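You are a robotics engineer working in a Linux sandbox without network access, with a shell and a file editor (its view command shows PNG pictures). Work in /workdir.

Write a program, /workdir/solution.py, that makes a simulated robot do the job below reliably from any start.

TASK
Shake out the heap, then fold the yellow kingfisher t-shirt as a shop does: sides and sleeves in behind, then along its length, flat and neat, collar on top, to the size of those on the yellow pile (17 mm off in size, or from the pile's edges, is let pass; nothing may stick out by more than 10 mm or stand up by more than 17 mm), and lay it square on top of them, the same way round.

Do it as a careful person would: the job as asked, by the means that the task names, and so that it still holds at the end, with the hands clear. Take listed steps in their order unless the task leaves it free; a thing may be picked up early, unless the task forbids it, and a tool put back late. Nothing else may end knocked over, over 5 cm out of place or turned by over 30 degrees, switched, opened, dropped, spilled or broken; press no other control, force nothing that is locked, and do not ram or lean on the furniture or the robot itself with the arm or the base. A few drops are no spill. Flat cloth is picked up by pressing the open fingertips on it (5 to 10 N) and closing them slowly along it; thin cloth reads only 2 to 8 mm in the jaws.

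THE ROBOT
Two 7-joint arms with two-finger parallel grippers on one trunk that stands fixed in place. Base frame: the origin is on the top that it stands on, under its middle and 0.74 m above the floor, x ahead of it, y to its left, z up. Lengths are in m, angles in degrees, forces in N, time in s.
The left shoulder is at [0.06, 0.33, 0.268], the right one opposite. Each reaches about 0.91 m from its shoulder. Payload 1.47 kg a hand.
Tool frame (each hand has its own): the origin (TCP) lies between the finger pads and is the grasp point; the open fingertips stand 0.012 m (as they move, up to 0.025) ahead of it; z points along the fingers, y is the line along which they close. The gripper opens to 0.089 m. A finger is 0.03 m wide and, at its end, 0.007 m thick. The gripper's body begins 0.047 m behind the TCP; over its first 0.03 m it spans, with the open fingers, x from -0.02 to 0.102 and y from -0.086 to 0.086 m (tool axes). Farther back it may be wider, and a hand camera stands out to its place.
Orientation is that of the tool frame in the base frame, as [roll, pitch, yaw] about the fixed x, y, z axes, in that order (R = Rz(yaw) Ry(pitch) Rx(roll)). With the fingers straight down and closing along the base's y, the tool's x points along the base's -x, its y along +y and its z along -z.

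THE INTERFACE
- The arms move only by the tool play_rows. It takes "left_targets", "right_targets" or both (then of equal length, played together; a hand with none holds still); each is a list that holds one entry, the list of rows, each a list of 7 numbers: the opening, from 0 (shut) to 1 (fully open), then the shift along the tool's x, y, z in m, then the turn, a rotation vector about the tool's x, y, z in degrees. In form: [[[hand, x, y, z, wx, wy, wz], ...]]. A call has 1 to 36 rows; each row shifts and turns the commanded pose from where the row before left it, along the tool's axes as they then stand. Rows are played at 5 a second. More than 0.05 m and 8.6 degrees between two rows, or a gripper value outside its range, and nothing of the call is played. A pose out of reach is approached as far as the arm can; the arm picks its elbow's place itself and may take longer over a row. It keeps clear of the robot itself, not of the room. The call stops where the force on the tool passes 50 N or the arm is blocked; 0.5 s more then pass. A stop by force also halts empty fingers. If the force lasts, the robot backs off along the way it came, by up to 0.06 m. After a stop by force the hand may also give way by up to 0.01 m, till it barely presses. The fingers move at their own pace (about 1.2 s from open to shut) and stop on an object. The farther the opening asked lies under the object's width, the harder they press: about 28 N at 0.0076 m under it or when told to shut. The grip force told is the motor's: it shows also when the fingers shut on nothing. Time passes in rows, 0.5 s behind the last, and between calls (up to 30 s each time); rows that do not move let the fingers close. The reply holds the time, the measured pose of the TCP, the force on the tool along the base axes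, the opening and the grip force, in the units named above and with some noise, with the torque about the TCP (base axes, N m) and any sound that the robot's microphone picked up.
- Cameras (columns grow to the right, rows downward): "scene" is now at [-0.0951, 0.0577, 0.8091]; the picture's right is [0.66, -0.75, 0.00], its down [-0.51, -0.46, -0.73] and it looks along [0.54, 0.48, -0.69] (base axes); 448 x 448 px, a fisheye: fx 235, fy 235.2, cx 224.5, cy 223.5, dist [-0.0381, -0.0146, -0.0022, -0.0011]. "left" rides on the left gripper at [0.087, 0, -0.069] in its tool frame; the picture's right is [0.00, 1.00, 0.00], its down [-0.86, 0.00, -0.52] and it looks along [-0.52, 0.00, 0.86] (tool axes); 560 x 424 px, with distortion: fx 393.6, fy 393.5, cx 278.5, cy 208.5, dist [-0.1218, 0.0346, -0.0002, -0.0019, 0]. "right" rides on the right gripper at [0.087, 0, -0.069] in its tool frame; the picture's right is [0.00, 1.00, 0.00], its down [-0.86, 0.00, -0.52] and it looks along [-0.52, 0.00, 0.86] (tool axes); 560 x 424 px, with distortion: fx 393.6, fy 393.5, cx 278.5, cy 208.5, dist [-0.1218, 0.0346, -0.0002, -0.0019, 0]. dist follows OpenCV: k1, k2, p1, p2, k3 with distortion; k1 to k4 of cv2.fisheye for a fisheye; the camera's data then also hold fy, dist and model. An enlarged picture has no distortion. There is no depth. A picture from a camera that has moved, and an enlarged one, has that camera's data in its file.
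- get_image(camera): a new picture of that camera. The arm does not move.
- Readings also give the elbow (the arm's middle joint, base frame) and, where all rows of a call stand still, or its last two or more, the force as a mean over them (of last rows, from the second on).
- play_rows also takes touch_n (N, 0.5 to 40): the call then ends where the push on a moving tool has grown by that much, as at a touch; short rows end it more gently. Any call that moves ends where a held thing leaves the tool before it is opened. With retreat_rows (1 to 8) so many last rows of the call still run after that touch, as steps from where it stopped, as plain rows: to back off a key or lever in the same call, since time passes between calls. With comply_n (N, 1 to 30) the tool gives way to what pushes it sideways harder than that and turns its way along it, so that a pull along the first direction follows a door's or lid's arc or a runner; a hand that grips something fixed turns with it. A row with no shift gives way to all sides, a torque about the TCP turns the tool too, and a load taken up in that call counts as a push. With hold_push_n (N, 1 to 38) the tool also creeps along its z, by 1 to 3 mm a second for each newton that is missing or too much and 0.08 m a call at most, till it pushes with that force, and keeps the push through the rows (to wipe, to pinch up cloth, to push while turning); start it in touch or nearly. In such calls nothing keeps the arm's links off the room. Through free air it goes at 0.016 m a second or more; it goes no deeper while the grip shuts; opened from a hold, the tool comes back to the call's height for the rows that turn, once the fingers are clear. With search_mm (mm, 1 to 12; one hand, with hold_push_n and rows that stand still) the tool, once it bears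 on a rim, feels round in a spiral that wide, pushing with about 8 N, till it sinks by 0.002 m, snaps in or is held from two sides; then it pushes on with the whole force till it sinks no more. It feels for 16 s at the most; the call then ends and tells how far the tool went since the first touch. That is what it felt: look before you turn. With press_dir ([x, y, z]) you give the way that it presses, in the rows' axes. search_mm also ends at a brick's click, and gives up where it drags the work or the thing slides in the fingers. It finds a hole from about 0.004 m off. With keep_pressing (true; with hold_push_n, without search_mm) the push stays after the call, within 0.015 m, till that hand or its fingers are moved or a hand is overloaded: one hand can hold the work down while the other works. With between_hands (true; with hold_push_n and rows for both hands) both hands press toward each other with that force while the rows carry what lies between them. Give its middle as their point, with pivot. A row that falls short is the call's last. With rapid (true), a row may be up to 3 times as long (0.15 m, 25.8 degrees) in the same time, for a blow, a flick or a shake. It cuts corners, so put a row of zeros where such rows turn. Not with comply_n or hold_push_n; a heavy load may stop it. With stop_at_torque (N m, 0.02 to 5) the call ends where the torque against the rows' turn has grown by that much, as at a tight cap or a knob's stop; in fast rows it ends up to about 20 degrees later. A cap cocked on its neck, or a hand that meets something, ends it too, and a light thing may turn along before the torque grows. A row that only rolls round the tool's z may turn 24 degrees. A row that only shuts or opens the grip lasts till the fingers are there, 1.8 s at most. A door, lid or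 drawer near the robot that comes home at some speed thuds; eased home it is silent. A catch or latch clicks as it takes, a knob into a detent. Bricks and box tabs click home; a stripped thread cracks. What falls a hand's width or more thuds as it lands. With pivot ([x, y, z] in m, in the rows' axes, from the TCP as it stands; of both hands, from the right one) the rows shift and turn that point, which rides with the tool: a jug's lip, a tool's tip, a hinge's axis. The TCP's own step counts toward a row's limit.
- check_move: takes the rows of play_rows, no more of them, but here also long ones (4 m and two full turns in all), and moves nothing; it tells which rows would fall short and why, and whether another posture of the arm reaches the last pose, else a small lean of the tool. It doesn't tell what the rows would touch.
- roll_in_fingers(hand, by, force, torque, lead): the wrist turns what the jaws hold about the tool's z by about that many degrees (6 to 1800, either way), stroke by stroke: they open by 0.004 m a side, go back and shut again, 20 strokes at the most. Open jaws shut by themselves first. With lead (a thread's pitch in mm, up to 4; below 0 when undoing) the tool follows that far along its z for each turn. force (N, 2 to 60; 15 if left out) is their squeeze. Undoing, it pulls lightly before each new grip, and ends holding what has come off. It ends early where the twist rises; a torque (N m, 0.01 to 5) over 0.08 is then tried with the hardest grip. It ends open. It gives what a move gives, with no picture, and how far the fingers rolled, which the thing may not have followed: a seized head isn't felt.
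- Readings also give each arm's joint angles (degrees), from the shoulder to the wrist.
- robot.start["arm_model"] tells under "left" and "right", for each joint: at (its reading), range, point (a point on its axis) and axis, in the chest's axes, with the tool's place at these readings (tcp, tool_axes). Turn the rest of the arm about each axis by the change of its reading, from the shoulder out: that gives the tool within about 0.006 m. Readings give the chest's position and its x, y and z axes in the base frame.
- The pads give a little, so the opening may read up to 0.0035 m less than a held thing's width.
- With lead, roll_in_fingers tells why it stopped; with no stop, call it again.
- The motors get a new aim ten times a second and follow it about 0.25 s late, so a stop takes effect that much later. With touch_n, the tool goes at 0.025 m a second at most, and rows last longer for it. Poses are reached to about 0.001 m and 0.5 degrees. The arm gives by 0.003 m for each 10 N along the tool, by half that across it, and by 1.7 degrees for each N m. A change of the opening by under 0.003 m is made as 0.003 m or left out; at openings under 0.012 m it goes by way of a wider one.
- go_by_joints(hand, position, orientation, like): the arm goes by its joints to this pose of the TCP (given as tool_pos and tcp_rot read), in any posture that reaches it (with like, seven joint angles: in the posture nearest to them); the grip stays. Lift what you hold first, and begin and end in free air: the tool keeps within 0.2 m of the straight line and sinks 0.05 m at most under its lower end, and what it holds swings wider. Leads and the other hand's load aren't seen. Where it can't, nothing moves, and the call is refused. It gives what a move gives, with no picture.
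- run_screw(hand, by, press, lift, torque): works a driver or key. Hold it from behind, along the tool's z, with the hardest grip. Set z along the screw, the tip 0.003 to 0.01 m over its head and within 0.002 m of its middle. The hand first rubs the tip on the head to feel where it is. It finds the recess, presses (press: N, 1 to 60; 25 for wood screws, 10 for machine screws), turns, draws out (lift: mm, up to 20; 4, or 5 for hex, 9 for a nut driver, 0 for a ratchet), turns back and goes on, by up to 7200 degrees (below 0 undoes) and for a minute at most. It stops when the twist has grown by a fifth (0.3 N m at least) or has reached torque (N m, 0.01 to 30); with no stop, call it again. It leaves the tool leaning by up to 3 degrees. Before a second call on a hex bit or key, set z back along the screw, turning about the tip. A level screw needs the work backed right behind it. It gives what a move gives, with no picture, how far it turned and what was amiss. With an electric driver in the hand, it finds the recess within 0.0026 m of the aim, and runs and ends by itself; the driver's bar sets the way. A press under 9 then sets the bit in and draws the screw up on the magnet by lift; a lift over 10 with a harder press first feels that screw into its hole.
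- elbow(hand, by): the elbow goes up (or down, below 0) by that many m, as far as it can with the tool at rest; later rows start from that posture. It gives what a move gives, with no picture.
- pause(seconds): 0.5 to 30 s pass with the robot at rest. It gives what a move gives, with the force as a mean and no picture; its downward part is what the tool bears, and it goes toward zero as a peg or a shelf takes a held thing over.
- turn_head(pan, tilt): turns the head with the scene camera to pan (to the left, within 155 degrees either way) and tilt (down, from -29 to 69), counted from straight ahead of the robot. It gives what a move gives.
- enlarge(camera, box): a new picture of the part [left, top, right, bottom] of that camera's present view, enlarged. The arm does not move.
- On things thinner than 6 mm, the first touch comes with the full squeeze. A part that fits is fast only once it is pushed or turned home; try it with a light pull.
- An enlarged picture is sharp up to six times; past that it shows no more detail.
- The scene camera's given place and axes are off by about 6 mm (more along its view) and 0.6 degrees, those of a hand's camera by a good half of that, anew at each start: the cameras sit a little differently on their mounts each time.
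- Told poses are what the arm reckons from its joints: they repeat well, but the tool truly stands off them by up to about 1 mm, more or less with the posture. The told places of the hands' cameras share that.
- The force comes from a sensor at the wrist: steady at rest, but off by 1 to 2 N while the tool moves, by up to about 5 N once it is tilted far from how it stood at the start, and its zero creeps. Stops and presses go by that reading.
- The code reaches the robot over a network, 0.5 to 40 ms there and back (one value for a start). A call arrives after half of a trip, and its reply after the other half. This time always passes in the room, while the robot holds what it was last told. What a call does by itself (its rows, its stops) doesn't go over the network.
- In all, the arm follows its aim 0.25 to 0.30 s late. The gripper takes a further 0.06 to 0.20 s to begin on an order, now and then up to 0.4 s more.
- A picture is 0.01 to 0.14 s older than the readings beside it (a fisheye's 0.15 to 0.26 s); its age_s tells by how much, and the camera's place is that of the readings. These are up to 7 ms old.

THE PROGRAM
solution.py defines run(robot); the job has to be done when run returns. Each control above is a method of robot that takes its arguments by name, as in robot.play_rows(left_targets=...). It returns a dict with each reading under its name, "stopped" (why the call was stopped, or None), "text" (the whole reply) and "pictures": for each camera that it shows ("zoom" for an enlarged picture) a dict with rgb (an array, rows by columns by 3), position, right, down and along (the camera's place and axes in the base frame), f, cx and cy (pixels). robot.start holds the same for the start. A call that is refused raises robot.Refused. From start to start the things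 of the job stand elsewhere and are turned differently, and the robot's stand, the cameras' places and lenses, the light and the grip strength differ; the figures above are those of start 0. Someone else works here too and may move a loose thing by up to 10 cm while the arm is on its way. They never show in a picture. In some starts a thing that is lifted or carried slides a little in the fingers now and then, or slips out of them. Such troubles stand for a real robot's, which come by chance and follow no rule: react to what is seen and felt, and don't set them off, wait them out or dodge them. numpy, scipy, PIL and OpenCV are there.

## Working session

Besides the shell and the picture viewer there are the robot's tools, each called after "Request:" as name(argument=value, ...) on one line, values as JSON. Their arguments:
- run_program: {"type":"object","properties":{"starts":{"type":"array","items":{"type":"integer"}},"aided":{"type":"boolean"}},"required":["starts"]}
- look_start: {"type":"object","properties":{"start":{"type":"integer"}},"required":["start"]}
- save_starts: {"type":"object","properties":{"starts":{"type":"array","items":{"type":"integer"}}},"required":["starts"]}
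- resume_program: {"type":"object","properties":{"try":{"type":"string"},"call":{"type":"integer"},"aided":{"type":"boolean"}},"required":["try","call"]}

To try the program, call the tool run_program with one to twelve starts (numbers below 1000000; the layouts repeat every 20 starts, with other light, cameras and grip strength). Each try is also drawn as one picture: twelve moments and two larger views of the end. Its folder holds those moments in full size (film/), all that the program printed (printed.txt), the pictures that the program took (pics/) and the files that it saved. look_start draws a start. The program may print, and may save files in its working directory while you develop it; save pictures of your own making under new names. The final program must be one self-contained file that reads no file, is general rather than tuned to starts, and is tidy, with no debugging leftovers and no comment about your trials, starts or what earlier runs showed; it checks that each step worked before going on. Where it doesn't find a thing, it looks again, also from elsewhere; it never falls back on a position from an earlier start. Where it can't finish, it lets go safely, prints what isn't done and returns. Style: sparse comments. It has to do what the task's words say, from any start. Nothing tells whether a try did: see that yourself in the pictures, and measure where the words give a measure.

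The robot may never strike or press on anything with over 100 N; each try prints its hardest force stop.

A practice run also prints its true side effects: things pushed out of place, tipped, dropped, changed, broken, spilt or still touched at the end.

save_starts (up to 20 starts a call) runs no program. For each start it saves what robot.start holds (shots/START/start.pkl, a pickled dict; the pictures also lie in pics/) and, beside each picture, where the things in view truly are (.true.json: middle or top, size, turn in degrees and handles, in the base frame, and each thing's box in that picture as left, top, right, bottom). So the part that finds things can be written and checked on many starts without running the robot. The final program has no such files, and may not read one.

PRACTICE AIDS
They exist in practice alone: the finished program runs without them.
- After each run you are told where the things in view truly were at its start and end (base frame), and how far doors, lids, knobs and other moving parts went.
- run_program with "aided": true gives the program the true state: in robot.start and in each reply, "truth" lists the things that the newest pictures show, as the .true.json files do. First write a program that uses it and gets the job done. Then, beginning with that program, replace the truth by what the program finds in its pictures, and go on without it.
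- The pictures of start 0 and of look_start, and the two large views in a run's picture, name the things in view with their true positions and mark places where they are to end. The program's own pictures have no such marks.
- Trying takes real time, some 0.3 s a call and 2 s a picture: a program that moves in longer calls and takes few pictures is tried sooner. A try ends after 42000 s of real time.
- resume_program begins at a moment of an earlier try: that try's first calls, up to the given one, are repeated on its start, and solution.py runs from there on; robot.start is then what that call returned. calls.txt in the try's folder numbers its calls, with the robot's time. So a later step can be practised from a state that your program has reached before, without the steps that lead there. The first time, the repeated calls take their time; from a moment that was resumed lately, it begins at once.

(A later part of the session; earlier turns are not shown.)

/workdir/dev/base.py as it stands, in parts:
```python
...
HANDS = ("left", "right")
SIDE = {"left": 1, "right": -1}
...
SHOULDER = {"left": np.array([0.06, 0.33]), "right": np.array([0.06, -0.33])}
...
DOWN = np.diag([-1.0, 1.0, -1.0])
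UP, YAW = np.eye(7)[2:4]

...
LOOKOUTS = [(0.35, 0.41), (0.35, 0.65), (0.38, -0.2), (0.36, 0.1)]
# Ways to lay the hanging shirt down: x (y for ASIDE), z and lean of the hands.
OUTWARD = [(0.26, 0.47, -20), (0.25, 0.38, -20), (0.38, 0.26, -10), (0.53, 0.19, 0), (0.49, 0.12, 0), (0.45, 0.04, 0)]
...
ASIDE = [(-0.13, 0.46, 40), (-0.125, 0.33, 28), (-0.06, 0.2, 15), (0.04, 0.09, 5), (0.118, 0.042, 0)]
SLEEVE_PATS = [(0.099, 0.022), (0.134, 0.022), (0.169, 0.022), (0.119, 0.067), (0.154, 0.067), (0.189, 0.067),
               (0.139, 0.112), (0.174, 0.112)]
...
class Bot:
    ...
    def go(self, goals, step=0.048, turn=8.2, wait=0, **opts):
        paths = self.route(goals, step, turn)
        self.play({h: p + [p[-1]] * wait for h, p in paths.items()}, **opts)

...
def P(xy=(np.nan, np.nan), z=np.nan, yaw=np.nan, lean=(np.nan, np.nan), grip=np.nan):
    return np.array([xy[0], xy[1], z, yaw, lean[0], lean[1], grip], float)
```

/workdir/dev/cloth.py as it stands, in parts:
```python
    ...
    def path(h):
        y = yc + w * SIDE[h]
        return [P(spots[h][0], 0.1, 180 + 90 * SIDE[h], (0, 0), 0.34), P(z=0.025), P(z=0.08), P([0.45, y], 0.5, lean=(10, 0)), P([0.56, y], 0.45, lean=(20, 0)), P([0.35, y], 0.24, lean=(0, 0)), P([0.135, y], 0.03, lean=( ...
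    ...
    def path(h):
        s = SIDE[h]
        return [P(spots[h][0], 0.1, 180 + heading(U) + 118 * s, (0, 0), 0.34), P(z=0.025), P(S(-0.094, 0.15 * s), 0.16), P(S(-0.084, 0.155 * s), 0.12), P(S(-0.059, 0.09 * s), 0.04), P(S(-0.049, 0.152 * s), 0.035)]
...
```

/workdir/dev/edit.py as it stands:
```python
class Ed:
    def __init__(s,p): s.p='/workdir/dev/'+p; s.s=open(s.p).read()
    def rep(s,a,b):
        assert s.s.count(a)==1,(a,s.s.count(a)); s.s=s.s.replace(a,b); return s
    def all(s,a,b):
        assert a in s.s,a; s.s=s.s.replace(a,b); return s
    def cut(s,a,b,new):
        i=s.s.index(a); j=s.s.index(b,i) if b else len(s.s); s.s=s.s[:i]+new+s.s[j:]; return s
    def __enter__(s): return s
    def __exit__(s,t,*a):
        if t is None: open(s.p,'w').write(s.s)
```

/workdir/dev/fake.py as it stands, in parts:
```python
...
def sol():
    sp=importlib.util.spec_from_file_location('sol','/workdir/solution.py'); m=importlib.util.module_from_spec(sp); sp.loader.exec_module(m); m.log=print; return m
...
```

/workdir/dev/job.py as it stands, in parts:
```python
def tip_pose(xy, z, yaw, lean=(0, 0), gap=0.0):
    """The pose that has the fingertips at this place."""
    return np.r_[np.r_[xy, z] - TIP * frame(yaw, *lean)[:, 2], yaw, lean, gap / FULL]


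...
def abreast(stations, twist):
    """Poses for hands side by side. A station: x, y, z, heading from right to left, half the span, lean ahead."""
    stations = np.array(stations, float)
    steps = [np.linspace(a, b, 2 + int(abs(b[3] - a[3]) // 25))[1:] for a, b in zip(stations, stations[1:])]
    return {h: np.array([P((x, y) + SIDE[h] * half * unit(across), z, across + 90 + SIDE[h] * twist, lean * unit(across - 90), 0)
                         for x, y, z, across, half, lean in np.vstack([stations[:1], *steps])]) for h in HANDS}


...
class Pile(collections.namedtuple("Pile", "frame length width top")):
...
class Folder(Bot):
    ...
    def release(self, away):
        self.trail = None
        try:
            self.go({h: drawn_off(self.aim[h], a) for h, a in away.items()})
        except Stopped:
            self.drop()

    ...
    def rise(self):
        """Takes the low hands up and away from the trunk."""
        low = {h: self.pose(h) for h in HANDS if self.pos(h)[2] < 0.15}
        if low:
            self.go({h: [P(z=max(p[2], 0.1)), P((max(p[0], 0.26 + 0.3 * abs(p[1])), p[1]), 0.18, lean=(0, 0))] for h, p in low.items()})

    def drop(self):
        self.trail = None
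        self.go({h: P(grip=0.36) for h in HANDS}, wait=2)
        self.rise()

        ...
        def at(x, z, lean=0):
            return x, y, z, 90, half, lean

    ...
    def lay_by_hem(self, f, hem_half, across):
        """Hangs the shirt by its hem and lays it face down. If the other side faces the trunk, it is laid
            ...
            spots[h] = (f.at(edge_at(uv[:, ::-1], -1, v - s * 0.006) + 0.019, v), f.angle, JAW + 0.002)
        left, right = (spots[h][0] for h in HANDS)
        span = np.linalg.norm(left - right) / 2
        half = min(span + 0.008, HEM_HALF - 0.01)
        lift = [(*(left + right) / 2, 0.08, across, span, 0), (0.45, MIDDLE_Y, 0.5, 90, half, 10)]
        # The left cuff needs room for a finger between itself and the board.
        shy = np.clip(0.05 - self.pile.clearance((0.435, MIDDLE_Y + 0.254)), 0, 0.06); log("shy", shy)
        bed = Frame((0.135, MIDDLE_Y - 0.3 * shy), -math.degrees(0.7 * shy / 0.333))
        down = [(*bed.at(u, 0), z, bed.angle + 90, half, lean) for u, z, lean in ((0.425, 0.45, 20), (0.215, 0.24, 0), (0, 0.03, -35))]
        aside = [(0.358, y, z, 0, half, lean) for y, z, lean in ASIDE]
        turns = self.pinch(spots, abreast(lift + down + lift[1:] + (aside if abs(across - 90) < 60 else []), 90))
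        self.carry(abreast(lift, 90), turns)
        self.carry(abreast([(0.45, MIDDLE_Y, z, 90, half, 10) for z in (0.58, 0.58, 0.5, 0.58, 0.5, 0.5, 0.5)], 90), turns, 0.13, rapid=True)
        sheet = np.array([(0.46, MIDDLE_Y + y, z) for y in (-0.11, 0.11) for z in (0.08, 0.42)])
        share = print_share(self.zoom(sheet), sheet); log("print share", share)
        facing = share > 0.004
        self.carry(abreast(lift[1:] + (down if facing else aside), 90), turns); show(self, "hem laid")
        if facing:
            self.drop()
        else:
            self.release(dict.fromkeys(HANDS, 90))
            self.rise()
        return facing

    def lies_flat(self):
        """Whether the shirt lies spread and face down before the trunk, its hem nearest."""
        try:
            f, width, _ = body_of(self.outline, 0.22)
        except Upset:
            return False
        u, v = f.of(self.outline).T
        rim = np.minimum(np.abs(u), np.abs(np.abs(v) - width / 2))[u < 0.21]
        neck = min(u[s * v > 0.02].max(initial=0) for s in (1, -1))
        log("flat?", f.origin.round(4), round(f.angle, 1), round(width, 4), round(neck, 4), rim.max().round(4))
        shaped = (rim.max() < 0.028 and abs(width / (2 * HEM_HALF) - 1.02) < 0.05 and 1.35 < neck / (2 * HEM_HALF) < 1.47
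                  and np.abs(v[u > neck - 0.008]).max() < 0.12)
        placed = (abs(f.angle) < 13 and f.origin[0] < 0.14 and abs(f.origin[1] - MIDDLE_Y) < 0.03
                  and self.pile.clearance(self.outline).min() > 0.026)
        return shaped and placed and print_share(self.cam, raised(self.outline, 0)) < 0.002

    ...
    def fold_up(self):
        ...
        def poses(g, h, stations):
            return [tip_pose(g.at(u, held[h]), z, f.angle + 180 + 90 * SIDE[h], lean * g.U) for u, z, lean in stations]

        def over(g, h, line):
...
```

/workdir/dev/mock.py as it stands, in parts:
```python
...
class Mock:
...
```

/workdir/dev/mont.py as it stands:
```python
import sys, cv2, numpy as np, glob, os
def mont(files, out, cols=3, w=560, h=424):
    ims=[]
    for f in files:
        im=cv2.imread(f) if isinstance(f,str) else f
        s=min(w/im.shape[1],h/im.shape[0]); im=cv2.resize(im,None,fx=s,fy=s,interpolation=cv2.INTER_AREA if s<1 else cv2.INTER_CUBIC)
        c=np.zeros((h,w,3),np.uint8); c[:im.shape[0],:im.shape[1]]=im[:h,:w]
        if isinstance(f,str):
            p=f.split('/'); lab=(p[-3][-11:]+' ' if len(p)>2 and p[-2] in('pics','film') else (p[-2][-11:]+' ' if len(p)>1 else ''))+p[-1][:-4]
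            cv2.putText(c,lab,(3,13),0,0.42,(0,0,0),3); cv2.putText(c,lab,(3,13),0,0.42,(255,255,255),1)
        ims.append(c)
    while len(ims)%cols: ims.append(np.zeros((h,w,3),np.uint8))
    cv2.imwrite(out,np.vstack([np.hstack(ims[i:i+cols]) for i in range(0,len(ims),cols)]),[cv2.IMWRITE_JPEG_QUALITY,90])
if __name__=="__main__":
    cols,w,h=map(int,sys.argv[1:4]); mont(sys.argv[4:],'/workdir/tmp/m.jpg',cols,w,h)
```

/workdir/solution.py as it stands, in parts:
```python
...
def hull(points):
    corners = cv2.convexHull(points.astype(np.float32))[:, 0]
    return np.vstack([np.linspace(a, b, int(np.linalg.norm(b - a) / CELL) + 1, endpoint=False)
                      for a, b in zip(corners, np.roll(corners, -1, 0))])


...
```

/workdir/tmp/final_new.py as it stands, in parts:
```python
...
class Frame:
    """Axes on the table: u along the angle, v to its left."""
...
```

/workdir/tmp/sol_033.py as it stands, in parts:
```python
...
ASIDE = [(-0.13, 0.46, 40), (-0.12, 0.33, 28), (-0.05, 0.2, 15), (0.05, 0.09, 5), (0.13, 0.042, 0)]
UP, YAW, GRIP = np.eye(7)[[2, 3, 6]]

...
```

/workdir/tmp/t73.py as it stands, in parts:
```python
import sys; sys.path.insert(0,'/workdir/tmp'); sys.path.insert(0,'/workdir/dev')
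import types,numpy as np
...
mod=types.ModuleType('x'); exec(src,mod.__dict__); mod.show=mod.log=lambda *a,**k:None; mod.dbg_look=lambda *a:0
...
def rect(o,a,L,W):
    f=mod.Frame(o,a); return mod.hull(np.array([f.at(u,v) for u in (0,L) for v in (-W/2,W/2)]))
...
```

```bash
cd /workdir && cat > tmp/t74.py <<'EOF'
from t73 import *
for pl in ((0.341,0.427,6),(0.358,0.388,-2)):
  for o,a,across in (((0.5,-0.02),180,75),((0.52,-0.03),176,75),((0.27,-0.02),0,75),((0.36,0.13),-90,180),((0.355,0.14),-93,180)):
    j=mod.Folder(Mock()); j.pile=mod.Pile(mod.Frame(pl[:2],pl[2]),0.22,0.18,0.045)
    j.outline=rect(o,a,0.2,0.316)
    print(pl[1],o,a,end=' ')
    try: j.lay_by_hem(mod.Frame(o,a),0.158,across)
    except Done: pass
EOF
cd tmp; python3 t74.py; cd ..; cat > tmp/e.py <<'EOF'
import sys; sys.path.insert(0,'/workdir/dev')
from edit import Ed
with Ed('job.py') as e:
    e.rep('''            return [tip_pose(g.at(u, held[h]), z, f.angle + 180 + 90 * SIDE[h], lean * g.U) for u, z, lean in stations]
''','''            """Near the end of the arm's reach the fingers lean outward."""
            tips = [g.at(u, held[h]) for u, _, _ in stations]
            least = np.interp(np.linalg.norm(tips - SHOULDER[h], axis=1), (0.69, 0.75), (-3, 15))
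            return [tip_pose(p, z, f.angle + 180 + 90 * SIDE[h], max(lean, a) * g.U) for p, a, (_, z, lean) in zip(tips, least, stations)]
''')
    e.rep('''        down = [(*bed.at(u, 0), z, bed.angle + 90, half, lean) for u, z, lean in ((0.425, 0.45, 20), (0.215, 0.24, 0), (0, 0.03, -35))]
''','''        *down, wipe = [(*bed.at(u, 0), z, bed.angle + 90, half, lean) for u, z, lean in BEDDING]
''')
    e.rep("abreast(lift + down + lift[1:] + (aside","abreast(lift + down + [wipe, lift[1]] + (aside")
    e.rep('''        if facing:
            self.drop()
        else:
            self.release(dict.fromkeys(HANDS, 90))
            self.rise()
''','''        if facing:
            # The open fingers tip the hem's band over, so that it does not fall back onto the shirt.
            self.trail = None
            self.go({h: [P(grip=0.36)] * 3 + [p[0] + YAW * turns[h] + GRIP * 0.36] for h, p in abreast([wipe], 90).items()})
        else:
            self.release(dict.fromkeys(HANDS, 90))
        self.rise()
''')
with Ed('base.py') as e:
    e.rep("UP, YAW = np.eye(7)[2:4]","UP, YAW, GRIP = np.eye(7)[[2, 3, 6]]")
    e.rep("SLEEVE_PATS =","BEDDING = [(0.425, 0.45, 20), (0.215, 0.24, 0), (0, 0.03, -35), (-0.018, 0.046, -40)]\nSLEEVE_PATS =")
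EOF
python3 tmp/e.py; cd tmp; echo; python3 t74.py; python3 t73.py
```

```text
0.427 (0.5, -0.02) 180 room  23  | l tw  25 turn -180 joints  30 @39/83 J4 | r tw   0 turn  180 joints  23 @39/83 J4 gap  66
0.427 (0.52, -0.03) 176 room  23  | l tw  25 turn -180 joints  30 @39/83 J4 | r tw -25 turn  180 joints  23 @39/83 J4 gap  66
0.427 (0.27, -0.02) 0 room  20  | l tw  25 turn -180 joints  21 @5/84 J4 | r tw -50 turn  180 joints  20 @4/84 J4 gap  66
0.427 (0.36, 0.13) -90 room   7  | l tw  25 turn -180 joints   7 @5/60 J4 | r tw   0 turn    0 joints  23 @44/60 J4 gap  99
0.427 (0.355, 0.14) -93 room   1  | l tw  25 turn -180 joints   1 @6/61 J4 | r tw   0 turn    0 joints  23 @45/61 J4 gap  96
0.388 (0.5, -0.02) 180 room  12  | l tw  25 turn -180 joints  41 @39/83 J4 | r tw   0 turn  180 joints  12 @39/83 J4 gap  66
0.388 (0.52, -0.03) 176 room  12  | l tw  25 turn -180 joints  41 @39/83 J4 | r tw   0 turn  180 joints  12 @39/83 J4 gap  66
0.388 (0.27, -0.02) 0 room  11  | l tw  25 turn -180 joints  21 @5/84 J4 | r tw   0 turn  180 joints  11 @5/84 J4 gap  66
0.388 (0.36, 0.13) -90 room   7  | l tw  25 turn -180 joints   7 @5/60 J4 | r tw  25 turn    0 joints  13 @44/60 J4 gap 124
0.388 (0.355, 0.14) -93 room   1  | l tw  25 turn -180 joints   1 @6/61 J4 | r tw  25 turn    0 joints  13 @45/61 J4 gap 120

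0.427 (0.5, -0.02) 180 room  23  | l tw  25 turn -180 joints  30 @39/84 J4 | r tw   0 turn  180 joints  23 @39/84 J4 gap  66
0.427 (0.52, -0.03) 176 room  23  | l tw  25 turn -180 joints  30 @39/84 J4 | r tw -25 turn  180 joints  23 @39/84 J4 gap  66
0.427 (0.27, -0.02) 0 room  20  | l tw  25 turn -180 joints  21 @5/85 J4 | r tw -50 turn  180 joints  20 @4/85 J4 gap  66
0.427 (0.36, 0.13) -90 room   7  | l tw  25 turn -180 joints   7 @5/61 J4 | r tw   0 turn    0 joints  23 @44/61 J4 gap  99
0.427 (0.355, 0.14) -93 room   1  | l tw  25 turn -180 joints   1 @6/62 J4 | r tw   0 turn    0 joints  23 @45/62 J4 gap  96
0.388 (0.5, -0.02) 180 room  12  | l tw  25 turn -180 joints  41 @39/84 J4 | r tw   0 turn  180 joints  12 @39/84 J4 gap  66
0.388 (0.52, -0.03) 176 room  12  | l tw  25 turn -180 joints  41 @39/84 J4 | r tw   0 turn  180 joints  12 @39/84 J4 gap  66
0.388 (0.27, -0.02) 0 room  11  | l tw  25 turn -180 joints  21 @5/85 J4 | r tw   0 turn  180 joints  11 @5/85 J4 gap  66
0.388 (0.36, 0.13) -90 room   7  | l tw  25 turn -180 joints   7 @5/61 J4 | r tw  25 turn  180 joints  13 @44/61 J4 gap  62
0.388 (0.355, 0.14) -93 room   1  | l tw  25 turn -180 joints   1 @6/62 J4 | r tw  25 turn  180 joints  13 @45/62 J4 gap  59
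(0.1, -0.012) 0 room  16  | l tw  50 turn    0 j6      18 @28/30 | r tw  50 turn    0 j6      16 @28/30 gap  36
(0.1, -0.006) 3 room  12  | l tw  50 turn    0 joints  21 @29/30 J4 | r tw  50 turn    0 j6      12 @28/30 gap  36
(0.094, -0.027) -3.8 room  10  | l tw  50 turn    0 j6      15 @29/31 | r tw  50 turn    0 joints  10 @30/31 J4 gap  36
(0.094, -0.016) -5.9 room  10  | l tw  50 turn    0 j6      11 @29/31 | r tw  25 turn    0 joints  10 @30/31 J4 gap  36
(0.094, -0.018) -8.3 room   8  | l tw  50 turn    0 j6       9 @29/31 | r tw  25 turn    0 joints   8 @30/31 J4 gap  36
(0.09, -0.027) -8.5 room   5  | l tw  50 turn    0 j6      10 @29/31 | r tw  25 turn    0 joints   5 @30/31 J4 gap  36
(0.095, -0.012) -11.2 room   5  | l tw  50 turn    0 j6       5 @28/30 | r tw  25 turn    0 joints   9 @29/30 J4 gap  36
(0.095, -0.035) -13 room   1  | l tw  50 turn    0 j6       8 @28/30 | r tw  25 turn    0 joints   1 @29/30 J4 gap  36
(0.1, 0.015) 9 room   7  | l tw  25 turn    0 joints   9 @29/30 J4 | r tw  50 turn    0 j6       7 @28/30 gap  36
```

```bash
cd /workdir && cat > tmp/e.py <<'EOF'
import sys; sys.path.insert(0,'/workdir/dev')
from edit import Ed
with Ed('job.py') as e:
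    e.rep("and np.abs(v[u > neck - 0.008]).max() < 0.12)","and np.abs(v[u > neck - 0.008]).max() < 0.12 and min(v.max(), -v.min()) > width / 2 + 0.03)")
with Ed('base.py') as e:
    e.rep("# Ways to lay the hanging shirt down: x (y for ASIDE), z and lean of the hands.","# Ways to lay the hanging shirt down: the hands' place along the way, their height and their lean.")
EOF
python3 tmp/e.py && python3 dev/strip.py && cat > tmp/t75.py <<'EOF'
import sys; sys.path.insert(0,'/workdir/dev')
import fake,numpy as np
from mock import Mock
mod=fake.sol()
def rect(o,a,L,W):
    f=mod.Frame(o,a); return mod.hull(np.array([f.at(u,v) for u in (0,L) for v in (-W/2,W/2)]))
mod.print_share=lambda *a,**k:1
for pl in ((0.341,0.427,6),(0.358,0.388,-2)):
  for o,a,across in (((0.5,-0.02),180,75),((0.36,0.13),-90,180)):
    R=Mock(); j=mod.Folder(R); j.pile=mod.Pile(mod.Frame(pl[:2],pl[2]),0.22,0.18,0.045)
    j.outline=rect(o,a,0.2,0.316); j.has_moved=lambda:False; j.zoom=lambda p:None
    calls=[]; pr=R.play_rows
    def spy(**k):
        r=pr(**k); calls.append((k,r)); return r
    R.play_rows=spy
    print(j.lay_by_hem(mod.Frame(o,a),0.158,across))
    k,r=calls[-2]
    for h in mod.HANDS: print(np.round(k[h+'_targets'][0][-1],3),len(k[h+'_targets'][0]),np.round(r[h+'_tool_pos'],3),np.round(r[h+'_joint angles']),np.round(calls[-3][1][h+'_joint angles']))
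EOF
python3 tmp/t75.py | grep -v '!'; cp solution.py tmp/final_058.py; cp dev/job.py tmp/job_058.py; rm -rf __pycache__; diff tmp/final_057.py solution.py
```

```text
1293 lines; longest 141
True
[ 3.6e-01  0.0e+00  2.4e-02 -3.0e-03 -5.0e+00 -0.0e+00 -0.0e+00] 4 [0.117 0.136 0.046] [  9.  -6.  38. 161.  37.  60. -73.] [  9.  -5.  39. 162.  35.  53. -73.]
[ 3.6e-01 -0.0e+00 -2.4e-02 -3.0e-03  5.0e+00 -0.0e+00  0.0e+00] 4 [ 0.117 -0.16   0.046] [ 38.  -8.   5. 165.  31.  59. -72.] [ 38.  -7.   5. 165.  30.  52. -72.]
True
[ 3.6e-01  0.0e+00  2.4e-02 -3.0e-03 -5.0e+00  0.0e+00  0.0e+00] 4 [0.117 0.136 0.046] [ 49.  -5.  -3. 162.  33.  58. -70.] [ 49.  -4.  -2. 162.  32.  52. -70.]
[ 3.6e-01  0.0e+00  2.4e-02 -3.0e-03 -5.0e+00  0.0e+00  0.0e+00] 4 [ 0.117 -0.16   0.046] [ 54.  -8. -12. 165.  29.  58. 110.] [ 54.  -7. -12. 166.  28.  52. 109.]
True
[ 3.6e-01 -0.0e+00  2.4e-02 -3.0e-03 -5.0e+00 -0.0e+00  0.0e+00] 4 [0.132 0.122 0.046] [  6.  -0.  42. 156.  30.  60. -72.] [  6.   1.  42. 156.  28.  53. -71.]
[ 3.6e-01  0.0e+00 -2.4e-02 -3.0e-03  5.0e+00  0.0e+00 -0.0e+00] 4 [ 0.102 -0.172  0.046] [ 40. -14.   1. 171.  33.  58. -70.] [ 40. -12.   2. 171.  33.  51. -71.]
True
[ 3.6e-01 -0.0e+00  2.4e-02 -3.0e-03 -5.0e+00 -0.0e+00 -0.0e+00] 4 [0.132 0.122 0.046] [ 47.  -0.   1. 156.  30.  60. -72.] [ 47.   1.   1. 156.  29.  54. -71.]
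[ 3.6e-01  0.0e+00 -2.4e-02 -3.0e-03  5.0e+00  0.0e+00  0.0e+00] 4 [ 0.102 -0.172  0.046] [ 21. -15.  21. 170.  38.  61. -74.] [ 21. -13.  22. 170.  38.  54. -74.]
29c29
< UP, YAW = np.eye(7)[2:4]
---
> UP, YAW, GRIP = np.eye(7)[[2, 3, 6]]
42c42
< # Ways to lay the hanging shirt down: x (y for ASIDE), z and lean of the hands.
---
> # Ways to lay the hanging shirt down: the hands' place along the way, their height and their lean.
45a46
> BEDDING = [(0.425, 0.45, 20), (0.215, 0.24, 0), (0, 0.03, -35), (-0.018, 0.046, -40)]
979c980
<         down = [(*bed.at(u, 0), z, bed.angle + 90, half, lean) for u, z, lean in ((0.425, 0.45, 20), (0.215, 0.24, 0), (0, 0.03, -35))]
---
>         *down, wipe = [(*bed.at(u, 0), z, bed.angle + 90, half, lean) for u, z, lean in BEDDING]
981c982
<         turns = self.pinch(spots, abreast(lift + down + lift[1:] + (aside if abs(across - 90) < 60 else []), 90))
---
>         turns = self.pinch(spots, abreast(lift + down + [wipe, lift[1]] + (aside if abs(across - 90) < 60 else []), 90))
989c990,992
<             self.drop()
---
>             # The open fingers tip the hem's band over, so that it does not fall back onto the shirt.
>             self.trail = None
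>             self.go({h: [P(grip=0.36)] * 3 + [p[0] + YAW * turns[h] + GRIP * 0.36] for h, p in abreast([wipe], 90).items()})
992c995
<             self.rise()
---
>         self.rise()
1005c1008
<                   and np.abs(v[u > neck - 0.008]).max() < 0.12)
---
>                   and np.abs(v[u > neck - 0.008]).max() < 0.12 and min(v.max(), -v.min()) > width / 2 + 0.03)
1098c1101,1104
<             return [tip_pose(g.at(u, held[h]), z, f.angle + 180 + 90 * SIDE[h], lean * g.U) for u, z, lean in stations]
---
>             """Near the end of the arm's reach the fingers lean outward."""
>             tips = [g.at(u, held[h]) for u, _, _ in stations]
>             least = np.interp(np.linalg.norm(tips - SHOULDER[h], axis=1), (0.69, 0.75), (-3, 15))
>             return [tip_pose(p, z, f.angle + 180 + 90 * SIDE[h], max(lean, a) * g.U) for p, a, (_, z, lean) in zip(tips, least, stations)]
```

Request:
run_program(starts=[1000,1004,1006,1007,1009,1010,1011,1012,1014,1015,1016,1019])

```text
start 1000: the program ran to its end; ended at 370 s after 184 calls; force stops 0; side effects: none; picture: runs/058_start1000/film.png
truly, at the start (base frame, m): yellow kingfisher t-shirt middle [0.281, 0.093, 0.032], its own corners (two of the hem, then the upper outer ends) [[0.285, 0.014, 0.001], [0.276, 0.086, 0.001], [0.379, 0.142, 0.001], [0.204, 0.038, 0.001]], the middle of its top edge [0.303, 0.177, 0.005], 21% lying open; folded yellow t-shirt middle [0.368, 0.393, 0.043], turned 86.0 degrees; folded yellow t-shirt middle [0.358, 0.394, 0.022], turned 84.0 degrees; shirt ware board middle [0.363, 0.389, 0.006], turned 85.0 degrees
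truly, at the end (base frame, m): yellow kingfisher t-shirt middle [0.387, 0.39, 0.064], its own corners (two of the hem, then the upper outer ends) [[0.308, 0.402, 0.06], [0.282, 0.435, 0.06], [0.414, 0.357, 0.061], [0.401, 0.436, 0.072]], the middle of its top edge [0.265, 0.408, 0.055], 28% lying open; folded yellow t-shirt middle [0.368, 0.393, 0.043], turned 86.0 degrees; folded yellow t-shirt middle [0.358, 0.394, 0.022], turned 84.0 degrees; shirt ware board middle [0.363, 0.389, 0.006], turned 85.0 degrees

start 1004: the program ran to its end; ended at 388 s after 199 calls; force stops 0; side effects: none; picture: runs/058_start1004/film.png
truly, at the start (base frame, m): yellow kingfisher t-shirt middle [0.299, 0.087, 0.032], its own corners (two of the hem, then the upper outer ends) [[0.295, 0.166, 0.001], [0.304, 0.094, 0.001], [0.201, 0.038, 0.001], [0.376, 0.142, 0.001]], the middle of its top edge [0.277, 0.003, 0.005], 20% lying open; folded yellow t-shirt middle [0.34, 0.399, 0.043], turned 84.0 degrees; folded yellow t-shirt middle [0.33, 0.401, 0.022], turned 82.0 degrees; shirt ware board middle [0.334, 0.395, 0.006], turned 83.0 degrees
truly, at the end (base frame, m): yellow kingfisher t-shirt middle [0.357, 0.396, 0.065], its own corners (two of the hem, then the upper outer ends) [[0.271, 0.398, 0.066], [0.258, 0.432, 0.067], [0.392, 0.352, 0.064], [0.344, 0.46, 0.069]], the middle of its top edge [0.235, 0.419, 0.055], 27% lying open; folded yellow t-shirt middle [0.34, 0.399, 0.043], turned 84.0 degrees; folded yellow t-shirt middle [0.33, 0.401, 0.022], turned 82.0 degrees; shirt ware board middle [0.334, 0.395, 0.006], turned 83.0 degrees

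start 1006: the program ran to its end; ended at 365 s after 179 calls; force stops 0; side effects: none; picture: runs/058_start1006/film.png
truly, at the start (base frame, m): yellow kingfisher t-shirt middle [0.281, 0.093, 0.032], its own corners (two of the hem, then the upper outer ends) [[0.285, 0.014, 0.001], [0.276, 0.086, 0.001], [0.379, 0.142, 0.001], [0.204, 0.038, 0.001]], the middle of its top edge [0.303, 0.177, 0.005], 21% lying open; folded yellow t-shirt middle [0.358, 0.394, 0.043], turned 86.0 degrees; folded yellow t-shirt middle [0.348, 0.394, 0.022], turned 84.0 degrees; shirt ware board middle [0.352, 0.39, 0.006], turned 85.0 degrees
truly, at the end (base frame, m): yellow kingfisher t-shirt middle [0.375, 0.397, 0.064], its own corners (two of the hem, then the upper outer ends) [[0.289, 0.396, 0.061], [0.264, 0.429, 0.063], [0.391, 0.364, 0.059], [0.383, 0.459, 0.078]], the middle of its top edge [0.256, 0.397, 0.056], 27% lying open; folded yellow t-shirt middle [0.358, 0.394, 0.043], turned 86.0 degrees; folded yellow t-shirt middle [0.348, 0.394, 0.022], turned 84.0 degrees; shirt ware board middle [0.352, 0.39, 0.006], turned 85.0 degrees

start 1007: the program ran to its end; ended at 423 s after 205 calls; force stops 0; side effects: none; picture: runs/058_start1007/film.png
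truly, at the start (base frame, m): yellow kingfisher t-shirt middle [0.299, 0.087, 0.032], its own corners (two of the hem, then the upper outer ends) [[0.295, 0.166, 0.001], [0.304, 0.094, 0.001], [0.201, 0.038, 0.001], [0.376, 0.142, 0.001]], the middle of its top edge [0.277, 0.003, 0.005], 20% lying open; folded yellow t-shirt middle [0.362, 0.412, 0.043], turned 90.0 degrees; folded yellow t-shirt middle [0.352, 0.409, 0.022], turned 88.0 degrees; shirt ware board middle [0.357, 0.407, 0.006], turned 89.0 degrees
truly, at the end (base frame, m): yellow kingfisher t-shirt middle [0.383, 0.412, 0.064], its own corners (two of the hem, then the upper outer ends) [[0.286, 0.404, 0.057], [0.282, 0.454, 0.061], [0.371, 0.382, 0.063], [0.384, 0.468, 0.069]], the middle of its top edge [0.263, 0.393, 0.055], 28% lying open; folded yellow t-shirt middle [0.362, 0.412, 0.043], turned 90.0 degrees; folded yellow t-shirt middle [0.352, 0.409, 0.022], turned 88.0 degrees; shirt ware board middle [0.357, 0.407, 0.006], turned 89.0 degrees

start 1009: the program ran to its end; ended at 403 s after 198 calls; force stops 1, the hardest at 57 N; side effects: none; picture: runs/058_start1009/film.png
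truly, at the start (base frame, m): yellow kingfisher t-shirt middle [0.299, 0.087, 0.032], its own corners (two of the hem, then the upper outer ends) [[0.295, 0.166, 0.001], [0.304, 0.094, 0.001], [0.201, 0.038, 0.001], [0.376, 0.142, 0.001]], the middle of its top edge [0.277, 0.003, 0.005], 20% lying open; folded yellow t-shirt middle [0.334, 0.427, 0.043], turned 96.0 degrees; folded yellow t-shirt middle [0.322, 0.418, 0.022], turned 93.0 degrees; shirt ware board middle [0.329, 0.422, 0.006], turned 95.0 degrees
truly, at the end (base frame, m): yellow kingfisher t-shirt middle [0.353, 0.429, 0.065], its own corners (two of the hem, then the upper outer ends) [[0.264, 0.409, 0.057], [0.252, 0.438, 0.063], [0.386, 0.404, 0.061], [0.339, 0.484, 0.072]], the middle of its top edge [0.231, 0.415, 0.055], 28% lying open; folded yellow t-shirt middle [0.334, 0.427, 0.043], turned 96.0 degrees; folded yellow t-shirt middle [0.322, 0.418, 0.022], turned 93.0 degrees; shirt ware board middle [0.329, 0.422, 0.006], turned 95.0 degrees

start 1010: the program ran to its end; ended at 386 s after 196 calls; force stops 0; side effects: none; picture: runs/058_start1010/film.png
truly, at the start (base frame, m): yellow kingfisher t-shirt middle [0.299, 0.087, 0.032], its own corners (two of the hem, then the upper outer ends) [[0.295, 0.166, 0.001], [0.304, 0.094, 0.001], [0.201, 0.038, 0.001], [0.376, 0.142, 0.001]], the middle of its top edge [0.277, 0.003, 0.005], 20% lying open; folded yellow t-shirt middle [0.334, 0.391, 0.043], turned 84.0 degrees; folded yellow t-shirt middle [0.324, 0.394, 0.022], turned 82.0 degrees; shirt ware board middle [0.328, 0.387, 0.006], turned 83.0 degrees
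truly, at the end (base frame, m): yellow kingfisher t-shirt middle [0.348, 0.39, 0.065], its own corners (two of the hem, then the upper outer ends) [[0.248, 0.386, 0.057], [0.244, 0.438, 0.064], [0.373, 0.365, 0.062], [0.34, 0.436, 0.067]], the middle of its top edge [0.225, 0.406, 0.059], 28% lying open; folded yellow t-shirt middle [0.334, 0.391, 0.043], turned 84.0 degrees; folded yellow t-shirt middle [0.324, 0.394, 0.022], turned 82.0 degrees; shirt ware board middle [0.328, 0.387, 0.006], turned 83.0 degrees

start 1011: the program ran to its end; ended at 357 s after 181 calls; force stops 0; side effects: none; picture: runs/058_start1011/film.png
truly, at the start (base frame, m): yellow kingfisher t-shirt middle [0.281, 0.093, 0.032], its own corners (two of the hem, then the upper outer ends) [[0.285, 0.014, 0.001], [0.276, 0.086, 0.001], [0.379, 0.142, 0.001], [0.204, 0.038, 0.001]], the middle of its top edge [0.303, 0.177, 0.005], 21% lying open; folded yellow t-shirt middle [0.334, 0.404, 0.043], turned 89.0 degrees; folded yellow t-shirt middle [0.324, 0.402, 0.022], turned 87.0 degrees; shirt ware board middle [0.329, 0.4, 0.006], turned 88.0 degrees
truly, at the end (base frame, m): yellow kingfisher t-shirt middle [0.353, 0.405, 0.064], its own corners (two of the hem, then the upper outer ends) [[0.28, 0.4, 0.059], [0.253, 0.438, 0.063], [0.37, 0.363, 0.063], [0.353, 0.451, 0.072]], the middle of its top edge [0.229, 0.417, 0.055], 27% lying open; folded yellow t-shirt middle [0.334, 0.404, 0.043], turned 89.0 degrees; folded yellow t-shirt middle [0.324, 0.402, 0.022], turned 87.0 degrees; shirt ware board middle [0.329, 0.4, 0.006], turned 88.0 degrees

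start 1012: the program ran to its end; ended at 405 s after 196 calls; force stops 0; side effects: none; picture: runs/058_start1012/film.png
truly, at the start (base frame, m): yellow kingfisher t-shirt middle [0.299, 0.087, 0.032], its own corners (two of the hem, then the upper outer ends) [[0.295, 0.166, 0.001], [0.304, 0.094, 0.001], [0.201, 0.038, 0.001], [0.376, 0.142, 0.001]], the middle of its top edge [0.277, 0.003, 0.005], 20% lying open; folded yellow t-shirt middle [0.358, 0.388, 0.043], turned 88.0 degrees; folded yellow t-shirt middle [0.348, 0.387, 0.022], turned 85.0 degrees; shirt ware board middle [0.353, 0.384, 0.006], turned 87.0 degrees
truly, at the end (base frame, m): yellow kingfisher t-shirt middle [0.372, 0.39, 0.064], its own corners (two of the hem, then the upper outer ends) [[0.286, 0.399, 0.061], [0.276, 0.419, 0.061], [0.341, 0.366, 0.059], [0.39, 0.443, 0.07]], the middle of its top edge [0.254, 0.379, 0.055], 28% lying open; folded yellow t-shirt middle [0.358, 0.388, 0.043], turned 88.0 degrees; folded yellow t-shirt middle [0.348, 0.387, 0.022], turned 85.0 degrees; shirt ware board middle [0.353, 0.384, 0.006], turned 87.0 degrees

start 1014: the program ran to its end; ended at 366 s after 184 calls; force stops 1, the hardest at 69 N; side effects: none; picture: runs/058_start1014/film.png
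truly, at the start (base frame, m): yellow kingfisher t-shirt middle [0.281, 0.093, 0.032], its own corners (two of the hem, then the upper outer ends) [[0.285, 0.014, 0.001], [0.276, 0.086, 0.001], [0.379, 0.142, 0.001], [0.204, 0.038, 0.001]], the middle of its top edge [0.303, 0.177, 0.005], 21% lying open; folded yellow t-shirt middle [0.337, 0.412, 0.043], turned 81.0 degrees; folded yellow t-shirt middle [0.327, 0.415, 0.022], turned 78.0 degrees; shirt ware board middle [0.331, 0.408, 0.006], turned 79.0 degrees
truly, at the end (base frame, m): yellow kingfisher t-shirt middle [0.35, 0.402, 0.065], its own corners (two of the hem, then the upper outer ends) [[0.25, 0.415, 0.061], [0.267, 0.446, 0.066], [0.339, 0.362, 0.063], [0.392, 0.407, 0.063]], the middle of its top edge [0.235, 0.414, 0.055], 27% lying open; folded yellow t-shirt middle [0.337, 0.412, 0.043], turned 81.0 degrees; folded yellow t-shirt middle [0.327, 0.415, 0.022], turned 78.0 degrees; shirt ware board middle [0.331, 0.408, 0.006], turned 79.0 degrees

start 1015: the program ran to its end; ended at 396 s after 194 calls; force stops 0; side effects: none; picture: runs/058_start1015/film.png
truly, at the start (base frame, m): yellow kingfisher t-shirt middle [0.299, 0.087, 0.032], its own corners (two of the hem, then the upper outer ends) [[0.295, 0.166, 0.001], [0.304, 0.094, 0.001], [0.201, 0.038, 0.001], [0.376, 0.142, 0.001]], the middle of its top edge [0.277, 0.003, 0.005], 20% lying open; folded yellow t-shirt middle [0.354, 0.395, 0.043], turned 95.0 degrees; folded yellow t-shirt middle [0.342, 0.387, 0.022], turned 93.0 degrees; shirt ware board middle [0.35, 0.39, 0.006], turned 94.0 degrees
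truly, at the end (base frame, m): yellow kingfisher t-shirt middle [0.373, 0.401, 0.065], its own corners (two of the hem, then the upper outer ends) [[0.271, 0.387, 0.06], [0.264, 0.424, 0.064], [0.413, 0.364, 0.063], [0.389, 0.404, 0.068]], the middle of its top edge [0.254, 0.389, 0.056], 27% lying open; folded yellow t-shirt middle [0.354, 0.395, 0.043], turned 95.0 degrees; folded yellow t-shirt middle [0.342, 0.387, 0.022], turned 93.0 degrees; shirt ware board middle [0.35, 0.39, 0.006], turned 94.0 degrees

start 1016: the program ran to its end; ended at 368 s after 178 calls; force stops 0; side effects: none; picture: runs/058_start1016/film.png
truly, at the start (base frame, m): yellow kingfisher t-shirt middle [0.281, 0.093, 0.032], its own corners (two of the hem, then the upper outer ends) [[0.285, 0.014, 0.001], [0.276, 0.086, 0.001], [0.379, 0.142, 0.001], [0.204, 0.038, 0.001]], the middle of its top edge [0.303, 0.177, 0.005], 21% lying open; folded yellow t-shirt middle [0.35, 0.413, 0.043], turned 83.0 degrees; folded yellow t-shirt middle [0.34, 0.417, 0.022], turned 81.0 degrees; shirt ware board middle [0.344, 0.409, 0.006], turned 82.0 degrees
truly, at the end (base frame, m): yellow kingfisher t-shirt middle [0.369, 0.409, 0.065], its own corners (two of the hem, then the upper outer ends) [[0.303, 0.42, 0.065], [0.268, 0.458, 0.059], [0.405, 0.375, 0.058], [0.373, 0.461, 0.076]], the middle of its top edge [0.243, 0.433, 0.055], 28% lying open; folded yellow t-shirt middle [0.349, 0.413, 0.043], turned 83.0 degrees; folded yellow t-shirt middle [0.34, 0.417, 0.022], turned 81.0 degrees; shirt ware board middle [0.344, 0.409, 0.006], turned 82.0 degrees

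start 1019: the program ran to its end; ended at 362 s after 182 calls; force stops 0; side effects: none; picture: runs/058_start1019/film.png
truly, at the start (base frame, m): yellow kingfisher t-shirt middle [0.281, 0.093, 0.032], its own corners (two of the hem, then the upper outer ends) [[0.285, 0.014, 0.001], [0.276, 0.086, 0.001], [0.379, 0.142, 0.001], [0.204, 0.038, 0.001]], the middle of its top edge [0.303, 0.177, 0.005], 21% lying open; folded yellow t-shirt middle [0.339, 0.413, 0.043], turned 91.0 degrees; folded yellow t-shirt middle [0.329, 0.409, 0.022], turned 88.0 degrees; shirt ware board middle [0.334, 0.408, 0.006], turned 89.0 degrees
truly, at the end (base frame, m): yellow kingfisher t-shirt middle [0.348, 0.418, 0.065], its own corners (two of the hem, then the upper outer ends) [[0.261, 0.406, 0.066], [0.23, 0.449, 0.066], [0.374, 0.364, 0.067], [0.335, 0.453, 0.067]], the middle of its top edge [0.231, 0.431, 0.063], 26% lying open; folded yellow t-shirt middle [0.339, 0.413, 0.043], turned 91.0 degrees; folded yellow t-shirt middle [0.329, 0.409, 0.022], turned 88.0 degrees; shirt ware board middle [0.334, 0.408, 0.006], turned 89.0 degrees
```

```bash
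cd /workdir; python3 tmp/ev.py runs/058_*; grep -v "play_rows$\|go_by_joints$\|get_image$\|enlarge$" runs/058_start1009/calls.txt runs/058_start1014/calls.txt; ls runs/058_start1009
```

```text
058_start1000 pic 213 u -114  117 v -102   96 W 197 L 230 [170, 175, 187, 193, 188] 
058_start1004 pic 230 u -116  116 v  -94   92 W 186 L 232 [175, 177, 181, 184, 179] 
058_start1006 pic 210 u -114  118 v  -96  102 W 198 L 232 [174, 184, 191, 193, 191] 
058_start1007 pic 237 u -109  119 v  -97   95 W 192 L 228 [182, 185, 189, 192, 187] 
058_start1009 pic 228 u -112  118 v  -97   97 W 195 L 230 [171, 177, 189, 193, 185] 
058_start1010 pic 229 u -117  113 v  -99   96 W 195 L 230 [186, 190, 194, 194, 183] 
058_start1011 pic 211 u -114  120 v  -95   96 W 192 L 234 [172, 177, 185, 189, 183] 
058_start1012 pic 228 u -113  115 v  -98   98 W 197 L 228 [183, 187, 191, 192, 193] 
058_start1014 pic 213 u -121  114 v  -99   94 W 193 L 234 [183, 189, 185, 184, 180] 
058_start1015 pic 225 u -108  118 v  -88   99 W 187 L 226 [180, 179, 183, 183, 180] 
058_start1016 pic 208 u -118  118 v  -99   96 W 195 L 236 [172, 175, 187, 191, 188] 
058_start1019 pic 213 u -115  110 v  -87   99 W 186 L 225 [175, 178, 185, 182, 175] 
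runs/058_start1009/calls.txt:1 1.4 s turn_head
runs/058_start1014/calls.txt:1 1.2 s turn_head
calls.txt
film
film.png
fix.pkl
pics
printed.txt
solution.py
```

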